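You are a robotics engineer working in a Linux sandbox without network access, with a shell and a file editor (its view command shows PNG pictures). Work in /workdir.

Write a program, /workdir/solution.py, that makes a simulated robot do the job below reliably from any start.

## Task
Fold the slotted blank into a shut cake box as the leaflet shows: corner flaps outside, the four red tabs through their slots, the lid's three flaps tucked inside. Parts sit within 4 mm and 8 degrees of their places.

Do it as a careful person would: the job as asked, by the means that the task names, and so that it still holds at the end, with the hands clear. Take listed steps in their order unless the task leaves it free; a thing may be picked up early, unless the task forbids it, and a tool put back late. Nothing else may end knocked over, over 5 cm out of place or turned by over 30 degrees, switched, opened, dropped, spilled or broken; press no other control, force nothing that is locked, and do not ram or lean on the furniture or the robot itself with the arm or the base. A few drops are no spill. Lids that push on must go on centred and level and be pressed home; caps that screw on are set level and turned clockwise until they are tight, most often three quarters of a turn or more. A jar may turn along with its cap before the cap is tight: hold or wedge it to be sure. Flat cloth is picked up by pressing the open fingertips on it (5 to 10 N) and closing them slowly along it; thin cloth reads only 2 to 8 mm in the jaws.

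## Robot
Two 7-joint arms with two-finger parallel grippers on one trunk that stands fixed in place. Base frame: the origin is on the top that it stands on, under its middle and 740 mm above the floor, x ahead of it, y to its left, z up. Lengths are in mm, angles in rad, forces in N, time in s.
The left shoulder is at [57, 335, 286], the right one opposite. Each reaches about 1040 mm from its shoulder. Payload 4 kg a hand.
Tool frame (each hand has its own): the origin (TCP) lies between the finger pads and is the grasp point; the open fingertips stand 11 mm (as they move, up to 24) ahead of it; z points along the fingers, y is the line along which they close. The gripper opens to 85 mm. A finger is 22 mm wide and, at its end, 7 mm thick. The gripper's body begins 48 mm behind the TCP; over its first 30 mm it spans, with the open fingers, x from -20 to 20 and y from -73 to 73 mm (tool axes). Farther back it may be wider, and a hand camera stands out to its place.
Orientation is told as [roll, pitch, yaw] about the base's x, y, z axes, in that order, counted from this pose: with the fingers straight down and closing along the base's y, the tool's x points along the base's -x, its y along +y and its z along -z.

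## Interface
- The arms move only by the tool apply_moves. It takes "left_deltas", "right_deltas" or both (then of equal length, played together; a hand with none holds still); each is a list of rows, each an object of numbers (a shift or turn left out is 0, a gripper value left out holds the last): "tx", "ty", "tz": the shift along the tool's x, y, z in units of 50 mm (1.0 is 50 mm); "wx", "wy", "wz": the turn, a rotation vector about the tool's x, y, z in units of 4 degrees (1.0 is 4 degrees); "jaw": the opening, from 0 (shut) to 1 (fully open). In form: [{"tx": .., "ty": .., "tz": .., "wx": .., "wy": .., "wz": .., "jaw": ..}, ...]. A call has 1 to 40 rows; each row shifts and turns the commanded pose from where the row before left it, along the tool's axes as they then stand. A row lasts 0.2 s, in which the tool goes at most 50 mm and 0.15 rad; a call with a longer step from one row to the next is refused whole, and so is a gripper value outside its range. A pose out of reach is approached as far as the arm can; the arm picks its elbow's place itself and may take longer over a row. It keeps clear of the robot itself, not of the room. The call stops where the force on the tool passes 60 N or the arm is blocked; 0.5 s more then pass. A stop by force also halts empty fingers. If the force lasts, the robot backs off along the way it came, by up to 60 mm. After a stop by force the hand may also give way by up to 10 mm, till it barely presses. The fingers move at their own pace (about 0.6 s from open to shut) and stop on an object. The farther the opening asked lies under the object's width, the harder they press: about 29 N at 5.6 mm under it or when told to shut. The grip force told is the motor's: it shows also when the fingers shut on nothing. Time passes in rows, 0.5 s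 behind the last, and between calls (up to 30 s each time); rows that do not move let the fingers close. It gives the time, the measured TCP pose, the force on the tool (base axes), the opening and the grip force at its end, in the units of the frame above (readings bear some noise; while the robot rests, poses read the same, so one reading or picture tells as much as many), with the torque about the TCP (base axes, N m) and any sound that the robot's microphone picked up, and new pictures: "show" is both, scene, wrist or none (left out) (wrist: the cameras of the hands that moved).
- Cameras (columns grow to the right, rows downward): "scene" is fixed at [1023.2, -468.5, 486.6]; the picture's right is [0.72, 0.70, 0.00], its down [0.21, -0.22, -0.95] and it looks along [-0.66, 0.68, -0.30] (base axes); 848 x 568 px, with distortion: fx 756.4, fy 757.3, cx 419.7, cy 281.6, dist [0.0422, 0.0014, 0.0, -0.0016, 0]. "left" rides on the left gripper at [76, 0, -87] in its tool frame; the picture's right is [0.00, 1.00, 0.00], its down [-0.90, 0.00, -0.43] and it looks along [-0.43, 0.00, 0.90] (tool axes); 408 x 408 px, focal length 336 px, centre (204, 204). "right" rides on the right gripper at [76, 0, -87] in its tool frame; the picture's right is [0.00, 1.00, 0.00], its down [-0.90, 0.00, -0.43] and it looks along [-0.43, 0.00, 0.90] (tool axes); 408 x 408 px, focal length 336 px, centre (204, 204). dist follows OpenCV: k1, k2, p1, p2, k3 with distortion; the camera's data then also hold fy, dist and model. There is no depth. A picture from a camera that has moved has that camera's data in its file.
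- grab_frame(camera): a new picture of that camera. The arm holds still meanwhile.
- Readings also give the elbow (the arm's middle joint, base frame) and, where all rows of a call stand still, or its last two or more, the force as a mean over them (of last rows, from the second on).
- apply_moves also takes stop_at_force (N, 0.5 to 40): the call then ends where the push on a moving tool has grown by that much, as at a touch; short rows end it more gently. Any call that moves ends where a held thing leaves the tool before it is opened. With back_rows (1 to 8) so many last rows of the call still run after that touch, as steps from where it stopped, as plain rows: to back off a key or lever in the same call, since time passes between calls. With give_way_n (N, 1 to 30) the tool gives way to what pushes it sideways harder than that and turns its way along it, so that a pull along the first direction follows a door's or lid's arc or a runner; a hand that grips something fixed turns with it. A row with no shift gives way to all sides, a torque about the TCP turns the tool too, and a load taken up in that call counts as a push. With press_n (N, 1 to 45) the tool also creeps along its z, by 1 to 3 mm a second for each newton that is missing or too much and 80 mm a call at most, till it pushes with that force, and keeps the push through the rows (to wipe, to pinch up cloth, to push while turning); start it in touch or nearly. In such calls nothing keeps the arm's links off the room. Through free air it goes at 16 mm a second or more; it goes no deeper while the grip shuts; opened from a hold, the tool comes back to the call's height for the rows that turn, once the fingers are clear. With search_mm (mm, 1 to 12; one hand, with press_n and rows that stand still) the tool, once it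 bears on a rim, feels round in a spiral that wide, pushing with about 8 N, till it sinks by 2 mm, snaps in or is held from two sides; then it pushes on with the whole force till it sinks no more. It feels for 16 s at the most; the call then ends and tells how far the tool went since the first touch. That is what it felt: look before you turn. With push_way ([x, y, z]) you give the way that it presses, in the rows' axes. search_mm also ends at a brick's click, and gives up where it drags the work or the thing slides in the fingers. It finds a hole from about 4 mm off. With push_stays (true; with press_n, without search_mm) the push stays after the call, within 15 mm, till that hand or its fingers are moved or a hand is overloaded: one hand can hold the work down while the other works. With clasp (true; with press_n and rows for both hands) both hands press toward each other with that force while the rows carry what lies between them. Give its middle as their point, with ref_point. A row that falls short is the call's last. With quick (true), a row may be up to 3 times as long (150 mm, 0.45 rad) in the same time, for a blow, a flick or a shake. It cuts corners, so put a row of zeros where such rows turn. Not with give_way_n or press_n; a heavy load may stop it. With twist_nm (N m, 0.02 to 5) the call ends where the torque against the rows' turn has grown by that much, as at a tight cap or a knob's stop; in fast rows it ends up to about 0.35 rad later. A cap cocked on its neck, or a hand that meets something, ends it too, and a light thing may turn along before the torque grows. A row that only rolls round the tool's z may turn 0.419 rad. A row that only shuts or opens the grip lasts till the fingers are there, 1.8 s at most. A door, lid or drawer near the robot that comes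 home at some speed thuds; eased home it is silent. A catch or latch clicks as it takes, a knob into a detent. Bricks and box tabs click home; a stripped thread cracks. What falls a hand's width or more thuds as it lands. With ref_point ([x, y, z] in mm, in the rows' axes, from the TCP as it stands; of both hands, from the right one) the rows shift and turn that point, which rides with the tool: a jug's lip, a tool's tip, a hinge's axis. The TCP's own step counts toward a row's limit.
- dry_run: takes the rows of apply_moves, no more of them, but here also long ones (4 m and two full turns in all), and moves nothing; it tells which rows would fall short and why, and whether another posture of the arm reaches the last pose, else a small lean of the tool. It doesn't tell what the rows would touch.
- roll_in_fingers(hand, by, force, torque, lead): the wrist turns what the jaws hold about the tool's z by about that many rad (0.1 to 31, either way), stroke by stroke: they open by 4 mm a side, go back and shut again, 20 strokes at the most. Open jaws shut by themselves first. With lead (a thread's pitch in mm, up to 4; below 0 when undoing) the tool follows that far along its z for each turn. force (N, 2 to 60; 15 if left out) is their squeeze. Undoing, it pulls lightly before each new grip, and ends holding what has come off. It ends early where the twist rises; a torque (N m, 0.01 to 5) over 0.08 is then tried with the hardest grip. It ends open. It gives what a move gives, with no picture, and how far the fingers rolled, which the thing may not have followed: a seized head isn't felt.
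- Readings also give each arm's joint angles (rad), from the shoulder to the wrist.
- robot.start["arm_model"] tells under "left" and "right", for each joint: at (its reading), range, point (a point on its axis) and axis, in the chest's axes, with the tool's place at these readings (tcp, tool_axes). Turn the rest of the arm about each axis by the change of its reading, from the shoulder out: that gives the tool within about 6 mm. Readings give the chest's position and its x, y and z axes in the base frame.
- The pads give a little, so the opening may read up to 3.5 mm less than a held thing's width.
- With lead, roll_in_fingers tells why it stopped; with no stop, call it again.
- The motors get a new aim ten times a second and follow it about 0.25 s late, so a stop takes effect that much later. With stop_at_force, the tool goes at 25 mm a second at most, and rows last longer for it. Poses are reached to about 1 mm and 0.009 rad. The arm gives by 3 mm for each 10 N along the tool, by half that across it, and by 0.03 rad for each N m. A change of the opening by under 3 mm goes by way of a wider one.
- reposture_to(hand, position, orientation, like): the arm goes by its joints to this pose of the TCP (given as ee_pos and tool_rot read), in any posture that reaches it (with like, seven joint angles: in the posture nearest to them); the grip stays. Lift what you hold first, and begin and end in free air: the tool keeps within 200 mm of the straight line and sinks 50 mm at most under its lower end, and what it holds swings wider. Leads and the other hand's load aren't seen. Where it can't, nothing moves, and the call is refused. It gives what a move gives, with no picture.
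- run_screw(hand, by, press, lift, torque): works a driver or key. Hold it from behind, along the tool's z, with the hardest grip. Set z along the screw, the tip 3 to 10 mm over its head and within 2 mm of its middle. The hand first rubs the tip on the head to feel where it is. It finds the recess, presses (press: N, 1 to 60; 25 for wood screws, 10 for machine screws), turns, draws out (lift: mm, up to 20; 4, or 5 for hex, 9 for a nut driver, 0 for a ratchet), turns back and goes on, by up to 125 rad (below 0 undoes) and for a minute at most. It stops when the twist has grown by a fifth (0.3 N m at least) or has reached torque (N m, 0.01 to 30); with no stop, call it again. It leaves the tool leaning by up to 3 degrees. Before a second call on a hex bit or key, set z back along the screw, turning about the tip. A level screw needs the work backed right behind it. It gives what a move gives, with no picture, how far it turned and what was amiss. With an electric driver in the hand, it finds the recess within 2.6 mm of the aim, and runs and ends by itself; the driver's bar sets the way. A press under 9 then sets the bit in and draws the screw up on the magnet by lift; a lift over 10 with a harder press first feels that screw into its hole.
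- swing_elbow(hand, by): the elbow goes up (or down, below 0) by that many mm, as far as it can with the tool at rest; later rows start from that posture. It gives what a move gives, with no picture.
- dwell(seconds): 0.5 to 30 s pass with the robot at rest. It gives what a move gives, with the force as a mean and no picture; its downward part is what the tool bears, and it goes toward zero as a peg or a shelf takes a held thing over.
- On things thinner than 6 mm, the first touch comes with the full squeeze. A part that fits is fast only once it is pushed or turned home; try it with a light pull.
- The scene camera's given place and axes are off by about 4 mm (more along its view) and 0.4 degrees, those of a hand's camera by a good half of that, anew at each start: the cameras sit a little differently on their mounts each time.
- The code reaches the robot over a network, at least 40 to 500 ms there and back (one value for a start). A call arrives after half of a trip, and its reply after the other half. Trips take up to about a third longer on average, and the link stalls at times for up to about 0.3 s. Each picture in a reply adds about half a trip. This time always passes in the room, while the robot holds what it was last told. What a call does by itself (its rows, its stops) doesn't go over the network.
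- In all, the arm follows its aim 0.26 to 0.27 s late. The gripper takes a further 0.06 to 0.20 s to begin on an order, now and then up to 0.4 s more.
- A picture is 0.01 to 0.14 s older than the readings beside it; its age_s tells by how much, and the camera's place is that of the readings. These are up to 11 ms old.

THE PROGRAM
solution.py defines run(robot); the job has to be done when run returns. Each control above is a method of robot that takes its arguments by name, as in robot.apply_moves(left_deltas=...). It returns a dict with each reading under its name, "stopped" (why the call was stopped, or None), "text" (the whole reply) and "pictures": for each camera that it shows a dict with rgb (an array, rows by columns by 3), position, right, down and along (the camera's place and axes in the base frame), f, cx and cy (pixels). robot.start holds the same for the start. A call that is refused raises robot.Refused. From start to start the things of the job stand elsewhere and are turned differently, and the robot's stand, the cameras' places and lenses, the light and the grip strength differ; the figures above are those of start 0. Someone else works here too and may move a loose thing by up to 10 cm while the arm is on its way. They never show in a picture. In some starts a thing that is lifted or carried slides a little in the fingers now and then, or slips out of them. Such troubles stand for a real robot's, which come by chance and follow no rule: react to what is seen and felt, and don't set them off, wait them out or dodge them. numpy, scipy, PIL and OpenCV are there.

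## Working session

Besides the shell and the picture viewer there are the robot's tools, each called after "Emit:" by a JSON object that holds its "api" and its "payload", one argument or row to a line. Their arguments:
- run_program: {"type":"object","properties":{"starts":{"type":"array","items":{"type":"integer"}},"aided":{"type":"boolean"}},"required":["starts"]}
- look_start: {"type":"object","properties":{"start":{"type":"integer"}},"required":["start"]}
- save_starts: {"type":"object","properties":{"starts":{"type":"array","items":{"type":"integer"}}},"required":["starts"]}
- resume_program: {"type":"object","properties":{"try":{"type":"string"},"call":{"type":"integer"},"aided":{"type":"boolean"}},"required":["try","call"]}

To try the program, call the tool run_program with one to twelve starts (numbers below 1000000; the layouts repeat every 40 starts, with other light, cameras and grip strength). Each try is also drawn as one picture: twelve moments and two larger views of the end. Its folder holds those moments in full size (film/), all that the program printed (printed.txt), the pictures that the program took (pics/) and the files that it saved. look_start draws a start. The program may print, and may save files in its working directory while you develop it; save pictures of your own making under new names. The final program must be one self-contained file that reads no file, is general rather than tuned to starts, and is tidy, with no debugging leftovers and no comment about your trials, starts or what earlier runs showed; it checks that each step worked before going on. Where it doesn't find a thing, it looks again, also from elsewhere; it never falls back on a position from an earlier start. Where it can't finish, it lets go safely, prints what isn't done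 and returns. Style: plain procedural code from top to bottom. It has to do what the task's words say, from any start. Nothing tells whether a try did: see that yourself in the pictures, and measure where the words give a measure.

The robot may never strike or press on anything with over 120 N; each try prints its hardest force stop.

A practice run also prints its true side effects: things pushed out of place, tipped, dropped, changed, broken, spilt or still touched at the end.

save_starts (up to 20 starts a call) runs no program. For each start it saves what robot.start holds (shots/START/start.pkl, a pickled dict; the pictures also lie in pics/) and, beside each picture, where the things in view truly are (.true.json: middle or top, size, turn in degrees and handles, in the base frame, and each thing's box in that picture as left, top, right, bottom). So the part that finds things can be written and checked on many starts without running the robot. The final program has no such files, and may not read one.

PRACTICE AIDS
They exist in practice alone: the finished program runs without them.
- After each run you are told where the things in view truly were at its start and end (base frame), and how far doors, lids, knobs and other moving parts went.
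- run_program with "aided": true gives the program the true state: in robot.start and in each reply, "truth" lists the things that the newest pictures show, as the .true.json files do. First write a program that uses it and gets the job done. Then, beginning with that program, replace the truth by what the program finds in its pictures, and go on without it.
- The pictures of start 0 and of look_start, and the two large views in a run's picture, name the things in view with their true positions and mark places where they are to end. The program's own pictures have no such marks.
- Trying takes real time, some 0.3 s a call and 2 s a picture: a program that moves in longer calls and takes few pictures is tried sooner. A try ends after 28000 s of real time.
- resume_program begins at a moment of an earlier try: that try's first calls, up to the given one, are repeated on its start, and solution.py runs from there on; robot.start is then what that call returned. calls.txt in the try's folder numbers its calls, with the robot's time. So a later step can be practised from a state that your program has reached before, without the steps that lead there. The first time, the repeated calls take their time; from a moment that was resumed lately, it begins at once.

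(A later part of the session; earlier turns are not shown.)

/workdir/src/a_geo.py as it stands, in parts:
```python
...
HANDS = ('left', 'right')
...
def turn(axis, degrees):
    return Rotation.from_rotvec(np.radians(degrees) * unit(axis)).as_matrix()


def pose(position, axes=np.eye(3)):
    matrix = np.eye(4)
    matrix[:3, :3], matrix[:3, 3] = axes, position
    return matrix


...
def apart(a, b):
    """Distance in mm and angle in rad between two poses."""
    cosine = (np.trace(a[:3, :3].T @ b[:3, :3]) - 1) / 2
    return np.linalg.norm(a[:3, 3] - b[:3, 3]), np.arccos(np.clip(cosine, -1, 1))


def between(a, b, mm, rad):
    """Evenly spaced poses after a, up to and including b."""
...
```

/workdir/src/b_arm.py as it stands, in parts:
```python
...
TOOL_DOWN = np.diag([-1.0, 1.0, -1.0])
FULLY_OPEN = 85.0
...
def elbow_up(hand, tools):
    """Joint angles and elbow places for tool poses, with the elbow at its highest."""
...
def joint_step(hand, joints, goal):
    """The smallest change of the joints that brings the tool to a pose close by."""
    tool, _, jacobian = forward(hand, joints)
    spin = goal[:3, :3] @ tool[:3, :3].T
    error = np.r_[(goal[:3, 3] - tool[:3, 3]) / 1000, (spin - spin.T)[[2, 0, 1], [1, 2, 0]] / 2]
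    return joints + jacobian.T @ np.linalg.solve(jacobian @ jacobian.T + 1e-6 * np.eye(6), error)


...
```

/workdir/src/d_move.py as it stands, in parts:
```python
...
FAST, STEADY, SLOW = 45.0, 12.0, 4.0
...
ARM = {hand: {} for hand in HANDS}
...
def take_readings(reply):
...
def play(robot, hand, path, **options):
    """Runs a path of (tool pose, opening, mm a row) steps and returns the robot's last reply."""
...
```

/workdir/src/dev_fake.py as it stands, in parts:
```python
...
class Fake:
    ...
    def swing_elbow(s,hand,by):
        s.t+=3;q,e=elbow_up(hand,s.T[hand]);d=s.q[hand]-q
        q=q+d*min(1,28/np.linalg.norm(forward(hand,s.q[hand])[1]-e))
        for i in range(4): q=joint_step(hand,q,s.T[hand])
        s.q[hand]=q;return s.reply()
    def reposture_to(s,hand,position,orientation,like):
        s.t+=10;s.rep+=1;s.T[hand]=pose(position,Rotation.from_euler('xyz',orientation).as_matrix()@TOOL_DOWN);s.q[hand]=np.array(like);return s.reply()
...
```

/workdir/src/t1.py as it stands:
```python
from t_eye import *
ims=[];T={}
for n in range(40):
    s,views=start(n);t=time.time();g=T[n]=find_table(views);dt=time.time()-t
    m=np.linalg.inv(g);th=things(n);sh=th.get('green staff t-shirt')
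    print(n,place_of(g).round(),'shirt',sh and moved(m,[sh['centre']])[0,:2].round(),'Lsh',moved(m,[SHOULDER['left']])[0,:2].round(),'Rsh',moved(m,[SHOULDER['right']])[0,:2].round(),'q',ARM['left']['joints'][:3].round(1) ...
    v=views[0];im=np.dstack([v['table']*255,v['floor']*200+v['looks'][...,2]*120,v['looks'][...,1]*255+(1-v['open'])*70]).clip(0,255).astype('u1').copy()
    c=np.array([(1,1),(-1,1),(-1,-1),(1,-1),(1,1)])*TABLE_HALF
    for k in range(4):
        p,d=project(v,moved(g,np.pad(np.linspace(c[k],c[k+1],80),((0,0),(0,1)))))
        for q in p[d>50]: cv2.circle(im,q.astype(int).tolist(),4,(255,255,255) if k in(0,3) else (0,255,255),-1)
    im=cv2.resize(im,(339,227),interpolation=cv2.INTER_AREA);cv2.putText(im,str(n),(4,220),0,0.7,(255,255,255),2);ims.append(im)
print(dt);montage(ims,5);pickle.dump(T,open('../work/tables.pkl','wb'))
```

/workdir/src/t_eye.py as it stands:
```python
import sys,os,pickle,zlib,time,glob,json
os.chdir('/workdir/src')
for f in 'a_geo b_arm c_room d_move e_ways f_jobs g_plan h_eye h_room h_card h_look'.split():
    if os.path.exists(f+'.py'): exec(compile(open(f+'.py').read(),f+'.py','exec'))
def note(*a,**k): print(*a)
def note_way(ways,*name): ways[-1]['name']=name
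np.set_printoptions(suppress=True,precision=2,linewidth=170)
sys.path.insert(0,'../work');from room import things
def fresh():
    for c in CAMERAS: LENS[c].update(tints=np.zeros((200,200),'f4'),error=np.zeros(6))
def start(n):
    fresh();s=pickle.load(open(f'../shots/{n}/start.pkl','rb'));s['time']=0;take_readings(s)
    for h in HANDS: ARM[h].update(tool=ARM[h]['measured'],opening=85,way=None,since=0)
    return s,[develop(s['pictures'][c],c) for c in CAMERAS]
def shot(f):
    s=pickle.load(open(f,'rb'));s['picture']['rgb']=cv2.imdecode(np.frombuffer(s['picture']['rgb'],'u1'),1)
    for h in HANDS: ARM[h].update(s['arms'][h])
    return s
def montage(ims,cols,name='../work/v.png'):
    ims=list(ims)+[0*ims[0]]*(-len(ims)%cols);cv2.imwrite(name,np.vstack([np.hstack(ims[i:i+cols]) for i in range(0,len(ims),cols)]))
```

```bash
cd /workdir/src; cat > x2.py <<'E'
def run(robot):
    np.set_printoptions(suppress=True, precision=2)
    take_readings(robot.start)
    for hand in HANDS:
        ARM[hand].update(tool=ARM[hand]['measured'], opening=FULLY_OPEN, way=None, since=0)
    def show(what, r):
        take_readings(r); print(what, '%.0f' % r['time'], r['stopped'], ARM['left']['joints'], ARM['left']['elbow'].round(), ARM['left']['measured'][:3, 3].round(), [l for l in r['text'].split('\n') if ':' not in l[:22]][:2])
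    goal = pose([260, -40, 230], turn(Z, 130) @ TOOL_DOWN)
    angles = Rotation.from_matrix(goal[:3, :3] @ TOOL_DOWN).as_euler('xyz').tolist()
    q = elbow_up('left', goal)[0]; print('want', q)
    flipped = q * [1, -1, 1, 1, 1, 1, 1] + [-np.pi, 0, -2.7, 0, 0, 0, 0]
    for like in (q, flipped):
        try:
            show('reposture', robot.reposture_to(hand='left', position=goal[:3, 3].tolist(), orientation=angles, like=like.tolist()))
            if ARM['left']['joints'][1] > 0: return
        except robot.Refused as e:
            print('refused', e)
    for i in range(2): show('swing', robot.swing_elbow(hand='left', by=60))
    ARM['left']['tool'] = ARM['left']['measured']
    if apart(goal, ARM['left']['tool'])[0] < 20:
        for step in (turn(Z, 60), turn(Z, -60), turn(Z, -60), turn(Z, -60)):
            t = pose(goal[:3, 3], step @ ARM['left']['tool'][:3, :3])
            print('  predicted', trace_q(ARM['left']['joints'], ARM['left']['tool'], t))
            try: show('roll', play(robot, 'left', [(t, 85.0, FAST)]))
            except RuntimeError as e: print(e)
def trace_q(q, a, b):
    for t in between(a, b, 15, 0.05): q = joint_step('left', joint_step('left', q, t), t)
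    return q
def note_heard(r): pass
E
cat a_geo.py b_arm.py c_room.py d_move.py x2.py > ../solution.py
```

```text
(no output)
```

Emit:
{"api": "run_program", "payload": {
  "starts": [7,9],
  "aided": true
}}

```text
start 7: the program ran to its end; ended at 20 s after 8 calls; force stops 0; side effects: none; picture: runs/033_start7/film.png
truly, at the start (base frame, mm): sturdy cake box middle [214.0, -290.0, 1.0], turned 49.0 degrees; green staff t-shirt middle [328.0, 176.0, 44.0], its own corners (two of the hem, then the upper outer ends) [[268.0, 104.0, 4.0], [322.0, 197.0, 2.0], [363.0, 28.0, 12.0], [237.0, 170.0, 1.0]], the middle of its top edge [429.0, 232.0, 5.0], 12% lying open; sturdy cake box front left corner flap middle [227.0, -414.0, 10.0], turned to 10.0 degrees (shut 90.0, open 0.0); sturdy cake box front wall middle [284.0, -351.0, 8.0], turned to 12.0 degrees (shut 90.0, open 0.0); cake box leaflet middle [590.0, -264.0, 133.0], turned -47.0 degrees; sturdy cake box front right corner flap middle [339.0, -287.0, 10.0], turned to 10.0 degrees (shut 90.0, open 0.0)
truly, at the end (base frame, mm): sturdy cake box middle [214.0, -290.0, 1.0], turned 49.0 degrees; sturdy cake box back right corner flap middle [200.0, -165.0, 3.0], turned to 10.0 degrees (shut 90.0, open 0.0); sturdy cake box right dust flap middle [129.0, -100.0, 6.0], turned to 14.0 degrees (shut 90.0, open 0.0); sturdy cake box right wall middle [281.0, -213.0, 9.0], turned to 14.0 degrees (shut 90.0, open 0.0); green staff t-shirt middle [328.0, 176.0, 44.0], its own corners (two of the hem, then the upper outer ends) [[268.0, 104.0, 4.0], [322.0, 197.0, 2.0], [363.0, 28.0, 12.0], [237.0, 170.0, 1.0]], the middle of its top edge [429.0, 232.0, 5.0], 12% lying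 open; sturdy cake box back wall middle [143.0, -227.0, 1.0], turned to -0.0 degrees (shut 90.0, open 0.0); sturdy cake box lid middle [72.0, -166.0, 1.0], turned to -0.0 degrees (shut 90.0, open 0.0); sturdy cake box tuck flap middle [20.0, -120.0, 4.0], turned to 16.0 degrees (shut 90.0, open 0.0); sturdy cake box front right corner flap middle [339.0, -287.0, 10.0], turned to 10.0 degrees (shut 90.0, open 0.0); sturdy cake box back left corner flap middle [88.0, -292.0, 3.0], turned to 10.0 degrees (shut 90.0, open 0.0); sturdy cake box left dust flap middle [15.0, -231.0, 6.0], turned to 14.0 degrees (shut 90.0, open 0.0); sturdy cake box front wall middle [284.0, -351.0, 8.0], turned to 12.0 degrees (shut 90.0, open 0.0); sturdy cake box front left corner flap middle [227.0, -414.0, 10.0], turned to 10.0 degrees (shut 90.0, open 0.0); sturdy cake box left wall middle [146.0, -367.0, 9.0], turned to 14.0 degrees (shut 90.0, open 0.0); cake box leaflet middle [590.0, -264.0, 133.0], turned -47.0 degrees
truly, parts that move: sturdy cake box front left corner flap turns from 90 (shut) to 0 (open) degrees: 10 at the start, 10 to 10 on the way, 10 at the end; sturdy cake box front wall turns from 90 (shut) to 0 (open) degrees: 12 at the start, 12 to 12 on the way, 12 at the end; sturdy cake box front right corner flap turns from 90 (shut) to 0 (open) degrees: 10 at the start, 10 to 10 on the way, 10 at the end; sturdy cake box back right corner flap turns from 90 (shut) to 0 (open) degrees: 10 at the start, 10 to 10 on the way, 10 at the end; sturdy cake box right dust flap turns from 90 (shut) to 0 (open) degrees: 14 at the start, 14 to 14 on the way, 14 at the end; sturdy cake box right wall turns from 90 (shut) to 0 (open) degrees: 14 at the start, 14 to 14 on the way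, 14 at the end; sturdy cake box back wall turns from 90 (shut) to 0 (open) degrees: -0 at the start, -0 to -0 on the way, -0 at the end; sturdy cake box lid turns from 90 (shut) to 0 (open) degrees: -0 at the start, -0 to -0 on the way, -0 at the end
want [ 1.08  0.34 -0.    1.7  -0.    1.1  -0.2 ]
reposture 4 stopped (left hand): the arm was blocked (upper arm on something outside); the commanded pose is now the measured one [-0.68 -0.26 -0.83  1.83 -0.36  1.29 -1.64] [-29. 266. 692.] [335. 166. 366.] ['the left upper arm leant on something, up to 40 N']
reposture 10 None [-1.83 -0.36 -2.75  1.69 -0.15  1.11  0.  ] [ 83. 180. 680.] [260. -40. 230.] ['the left upper arm leant on something, up to 21 N']
swing 10 None [-1.83 -0.36 -2.75  1.69 -0.15  1.11  0.  ] [ 83. 180. 680.] [260. -40. 230.] ['left hand out of reach, approached as far as the arm can: row 1']
swing 11 None [-1.83 -0.36 -2.75  1.69 -0.15  1.11  0.  ] [ 83. 180. 680.] [260. -40. 230.] ['left hand out of reach, approached as far as the arm can: row 1']
  predicted [-1.62 -0.39 -2.52  1.7  -0.25  1.13 -1.01]
roll 14 None [-1.58 -0.43 -2.37  1.68 -0.33  1.16 -0.88] [ 48. 151. 670.] [260. -40. 230.] ["left joints allow a turn about the tool's z of: [4.189, -2.618]"]
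  predicted [-1.68 -0.38 -2.62  1.7  -0.2   1.12 -0.  ]
roll 16 None [-1.74 -0.38 -2.61  1.69 -0.21  1.13  0.07] [ 70. 170. 677.] [260. -40. 230.] ["left joints allow a turn about the tool's z of: [3.142, -3.665]"]
  predicted [-1.84 -0.35 -2.84  1.71 -0.11  1.1   0.95]
roll 18 None [-1.74 -0.38 -2.62  1.7  -0.2   1.12  1.1 ] [ 70. 169. 675.] [259. -40. 230.] ["left joints allow a turn about the tool's z of: [2.094, -4.014]"]
  predicted [-1.86 -0.35 -2.86  1.7  -0.11  1.1   2.  ]
roll 20 None [-1.75 -0.37 -2.63  1.7  -0.2   1.12  2.15] [ 70. 173. 675.] [259. -39. 230.] ["left joints allow a turn about the tool's z of: [1.047, -4.014]"]

start 9: the program ran to its end; ended at 13 s after 4 calls; force stops 0; side effects: pressed on finishing shelves with the arm or base; picture: runs/033_start9/film.png
truly, at the start (base frame, mm): sturdy cake box middle [184.0, -228.0, 1.0], turned 172.0 degrees; green staff t-shirt middle [328.0, 247.0, 44.0], its own corners (two of the hem, then the upper outer ends) [[268.0, 175.0, 4.0], [322.0, 268.0, 2.0], [363.0, 99.0, 12.0], [237.0, 240.0, 1.0]], the middle of its top edge [429.0, 302.0, 5.0], 12% lying open; sturdy cake box left dust flap middle [242.0, -427.0, 6.0], turned to 14.0 degrees (shut 90.0, open 0.0); sturdy cake box back left tab middle [277.0, -323.0, 8.0], turned to 16.0 degrees (shut 84.0, open 0.0); sturdy cake box back left corner flap middle [254.0, -332.0, 3.0], turned to 10.0 degrees (shut 90.0, open 0.0); cake box leaflet middle [549.0, -169.0, 133.0], turned -37.0 degrees; sturdy cake box left wall middle [285.0, -243.0, 9.0], turned to 14.0 degrees (shut 90.0, open 0.0); sturdy cake box tuck flap middle [146.0, -483.0, 4.0], turned to 16.0 degrees (shut 90.0, open 0.0); sturdy cake box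 lid middle [156.0, -414.0, 1.0], turned to -0.0 degrees (shut 90.0, open 0.0); sturdy cake box back wall middle [170.0, -321.0, 1.0], turned to -0.0 degrees (shut 90.0, open 0.0); sturdy cake box front left tab middle [300.0, -166.0, 12.0], turned to 16.0 degrees (shut 84.0, open 0.0)
truly, at the end (base frame, mm): sturdy cake box middle [184.0, -228.0, 1.0], turned 172.0 degrees; green staff t-shirt middle [328.0, 247.0, 44.0], its own corners (two of the hem, then the upper outer ends) [[268.0, 175.0, 4.0], [322.0, 268.0, 2.0], [363.0, 99.0, 12.0], [237.0, 240.0, 1.0]], the middle of its top edge [429.0, 302.0, 5.0], 12% lying open; sturdy cake box left dust flap middle [242.0, -427.0, 6.0], turned to 14.0 degrees (shut 90.0, open 0.0); sturdy cake box back left tab middle [277.0, -323.0, 8.0], turned to 16.0 degrees (shut 84.0, open 0.0); sturdy cake box back left corner flap middle [254.0, -332.0, 3.0], turned to 10.0 degrees (shut 90.0, open 0.0); cake box leaflet middle [549.0, -169.0, 133.0], turned -37.0 degrees; sturdy cake box left wall middle [285.0, -243.0, 9.0], turned to 14.0 degrees (shut 90.0, open 0.0); sturdy cake box tuck flap middle [146.0, -483.0, 4.0], turned to 16.0 degrees (shut 90.0, open 0.0); sturdy cake box lid middle [156.0, -414.0, 1.0], turned to -0.0 degrees (shut 90.0, open 0.0); sturdy cake box back wall middle [170.0, -321.0, 1.0], turned to -0.0 degrees (shut 90.0, open 0.0); sturdy cake box front left tab middle [300.0, -166.0, 12.0], turned to 16.0 degrees (shut 84.0, open 0.0)
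truly, parts that move: sturdy cake box left dust flap turns from 90 (shut) to 0 (open) degrees: 14 at the start, 14 to 14 on the way, 14 at the end; sturdy cake box back left tab turns from 84 (shut) to 0 (open) degrees: 16 at the start, 16 to 16 on the way, 16 at the end; sturdy cake box back left corner flap turns from 90 (shut) to 0 (open) degrees: 10 at the start, 10 to 10 on the way, 10 at the end; sturdy cake box left wall turns from 90 (shut) to 0 (open) degrees: 14 at the start, 14 to 14 on the way, 14 at the end; sturdy cake box tuck flap turns from 90 (shut) to 0 (open) degrees: 16 at the start, 16 to 16 on the way, 16 at the end; sturdy cake box lid turns from 90 (shut) to 0 (open) degrees: -0 at the start, -0 to -0 on the way, -0 at the end; sturdy cake box back wall turns from 90 (shut) to 0 (open) degrees: -0 at the start, -0 to -0 on the way, -0 at the end; sturdy cake box front left tab turns from 84 (shut) to 0 (open) degrees: 16 at the start, 16 to 16 on the way, 16 at the end
want [ 1.08  0.34 -0.    1.7  -0.    1.1  -0.2 ]
reposture 6 stopped (left hand): the arm was blocked (upper arm on something outside); the commanded pose is now the measured one [ 1.67 -0.33  0.99  1.9   0.44  1.28  1.68] [ 81. 460. 687.] [375. 245. 343.] ['the left upper arm leant on something, up to 143 N', 'hardest press of base, trunk or arm so far: 142 N']
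reposture 8 stopped (left hand): the arm was blocked; the commanded pose is now the measured one [ 1.66 -0.33  0.96  1.9   0.44  1.27  1.66] [ 76. 463. 684.] [373. 240. 346.] ['the left upper arm leant on something, up to 106 N', 'hardest press of base, trunk or arm so far: 142 N']
swing 10 stopped (left hand): the arm was blocked (upper arm on something outside); the commanded pose is now the measured one [ 1.65 -0.33  0.95  1.9   0.43  1.27  1.68] [ 78. 461. 683.] [373. 238. 347.] ['left hand out of reach, approached as far as the arm can: row 1', 'the left upper arm leant on something, up to 89 N']
swing 12 stopped (left hand): the arm was blocked (upper arm on something outside); the commanded pose is now the measured one [ 1.64 -0.33  0.95  1.89  0.41  1.26  1.69] [ 77. 459. 687.] [372. 236. 348.] ['left hand out of reach, approached as far as the arm can: row 1', 'the left upper arm leant on something, up to 101 N']
```

```bash
cd /workdir
cat runs/033_start7/calls.txt; grep -B1 -h reposture runs/03[0-2]*/calls.txt runs/02*/calls.txt | head -40; sed -n 34,70p runs/032_start0/calls.txt | tr '\n' ';'
```

```text
1 4.0 s reposture_to
2 9.6 s reposture_to
3 10.4 s swing_elbow
4 11.3 s swing_elbow
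5 13.5 s apply_moves
6 15.8 s apply_moves
7 18.0 s apply_moves
8 20.2 s apply_moves
242 683.5 s apply_moves
243 690.5 s reposture_to
--
3 14.4 s apply_moves
4 23.6 s reposture_to
--
176 466.4 s apply_moves
177 472.7 s reposture_to
--
388 964.4 s apply_moves
389 969.4 s reposture_to
34 94.9 s apply_moves;35 99.5 s apply_moves;36 101.4 s apply_moves;37 103.7 s apply_moves;38 104.7 s apply_moves;39 105.7 s apply_moves;40 107.5 s apply_moves;41 108.8 s apply_moves;42 117.5 s apply_moves;43 121.7 s apply_moves;44 124.8 s apply_moves;45 125.8 s apply_moves;46 127.6 s apply_moves;47 128.8 s swing_elbow;48 130.4 s apply_moves;49 131.4 s apply_moves;50 135.3 s apply_moves;51 135.4 s grab_frame;52 140.6 s apply_moves;53 142.7 s swing_elbow;54 143.8 s apply_moves;55 146.1 s apply_moves;56 147.1 s apply_moves;57 148.1 s apply_moves;58 153.5 s apply_moves;59 154.7 s apply_moves;60 163.4 s apply_moves;61 167.7 s apply_moves;62 170.9 s apply_moves;63 171.9 s apply_moves;64 177.4 s apply_moves;65 179.0 s apply_moves;66 180.1 s apply_moves;67 183.9 s apply_moves;68 184.0 s grab_frame;69 190.2 s apply_moves;70 191.2 s apply_moves;
```

```bash
cd /workdir/src; sed -i 's/find_table(views)/find_table(views[:1])/; s/,.q.,ARM.*$/)/' t1.py; python3 t1.py | cut -c1-110
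```

```text
0 [-80. 160. -90.] shirt None Lsh [-170.  140.] Rsh [490. 140.]
1 [321. -90. -46.] shirt [-137.  241.] Lsh [-484.  104.] Rsh [  -9. -354.]
2 [344. 104. -90.] shirt [-139.  263.] Lsh [-226. -284.] Rsh [ 434. -284.]
3 [251. -97. -44.] shirt [-134.  250.] Lsh [-434.  175.] Rsh [  24. -300.]
4 [ 317. -136.  135.] shirt [ 113. -279.] Lsh [ 511. -148.] Rsh [ 44. 319.]
5 [352. 120.  90.] shirt [ 123. -255.] Lsh [210. 292.] Rsh [-450.  292.]
6 [313. -79. -44.] shirt [-115.  244.] Lsh [-466.  119.] Rsh [  -8. -356.]
7 [ 243. -107.  -45.] shirt [-141.  260.] Lsh [-439.  180.] Rsh [  28. -287.]
8 [-85. 162.  89.] shirt None Lsh [ 171. -142.] Rsh [-489. -154.]
9 [231. -32. 134.] shirt [ 134. -264.] Lsh [ 380. -128.] Rsh [-95. 330.]
10 [ 324. -107.  -92.] shirt [-160.  277.] Lsh [-428. -280.] Rsh [ 232. -257.]
11 [360. -88. -90.] shirt [-131.  247.] Lsh [-418. -300.] Rsh [ 242. -300.]
12 [344.  -8. -90.] shirt [-151.  263.] Lsh [-338. -284.] Rsh [ 322. -284.]
13 [-104.  -72.   90.] shirt None Lsh [ 402. -164.] Rsh [-258. -164.]
14 [-208.   56.   90.] shirt None Lsh [ 274. -268.] Rsh [-386. -268.]
15 [-160.   96.   90.] shirt None Lsh [ 234. -220.] Rsh [-426. -220.]
16 [-102.   52.   88.] shirt None Lsh [ 284. -152.] Rsh [-376. -175.]
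17 [362.  98. -91.] shirt [-150.  243.] Lsh [-227. -306.] Rsh [ 433. -294.]
18 [360.  24. -90.] shirt [-119.  247.] Lsh [-306. -300.] Rsh [ 354. -300.]
19 [361.  13. -93.] shirt [-143.  239.] Lsh [-301. -317.] Rsh [ 358. -283.]
20 [583.  47.  35.] shirt [75. 65.] Lsh [-266.  532.] Rsh [-644.   -9.]
21 [ 322. -175.  -45.] shirt [-145.  253.] Lsh [-543.  172.] Rsh [ -76. -295.]
22 [ 275. -146.  -46.] shirt [-145.  264.] Lsh [-492.  176.] Rsh [ -17. -282.]
23 [-96. 136.  90.] shirt None Lsh [ 194. -156.] Rsh [-466. -156.]
24 [368.  88. -90.] shirt [-155.  239.] Lsh [-242. -308.] Rsh [ 418. -308.]
25 [-97.  38.  91.] shirt None Lsh [ 289. -162.] Rsh [-371. -150.]
26 [ 360. -192.  -90.] shirt [-135.  247.] Lsh [-522. -300.] Rsh [ 138. -300.]
27 [ 352. -184.  -90.] shirt [-127.  255.] Lsh [-514. -292.] Rsh [ 146. -292.]
28 [207. -60. -91.] shirt [-157.  247.] Lsh [-387. -154.] Rsh [ 273. -142.]
29 [-112.  160.   90.] shirt None Lsh [ 170. -172.] Rsh [-490. -172.]
30 [ 328. -102.  -45.] shirt [-146.  247.] Lsh [-495.  116.] Rsh [ -28. -351.]
31 [ 360. -112.  -90.] shirt [-155.  247.] Lsh [-442. -300.] Rsh [ 218. -300.]
32 [-96.  16.  90.] shirt None Lsh [ 314. -156.] Rsh [-346. -156.]
33 [354. 114. -91.] shirt [-134.  251.] Lsh [-211. -298.] Rsh [ 449. -286.]
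34 [-128.   64.   90.] shirt None Lsh [ 266. -188.] Rsh [-394. -188.]
35 [368. 104.  90.] shirt [ 139. -239.] Lsh [226. 308.] Rsh [-434.  308.]
36 [209. -21. 134.] shirt [ 110. -272.] Lsh [ 356. -136.] Rsh [-119.  322.]
37 [-105.   46.   91.] shirt None Lsh [ 281. -170.] Rsh [-379. -158.]
38 [ 293. -131.  -43.] shirt [-134.  247.] Lsh [-485.  178.] Rsh [ -35. -304.]
39 [-104.  136.   90.] shirt None Lsh [ 194. -164.] Rsh [-466. -164.]
0.14294791221618652
```

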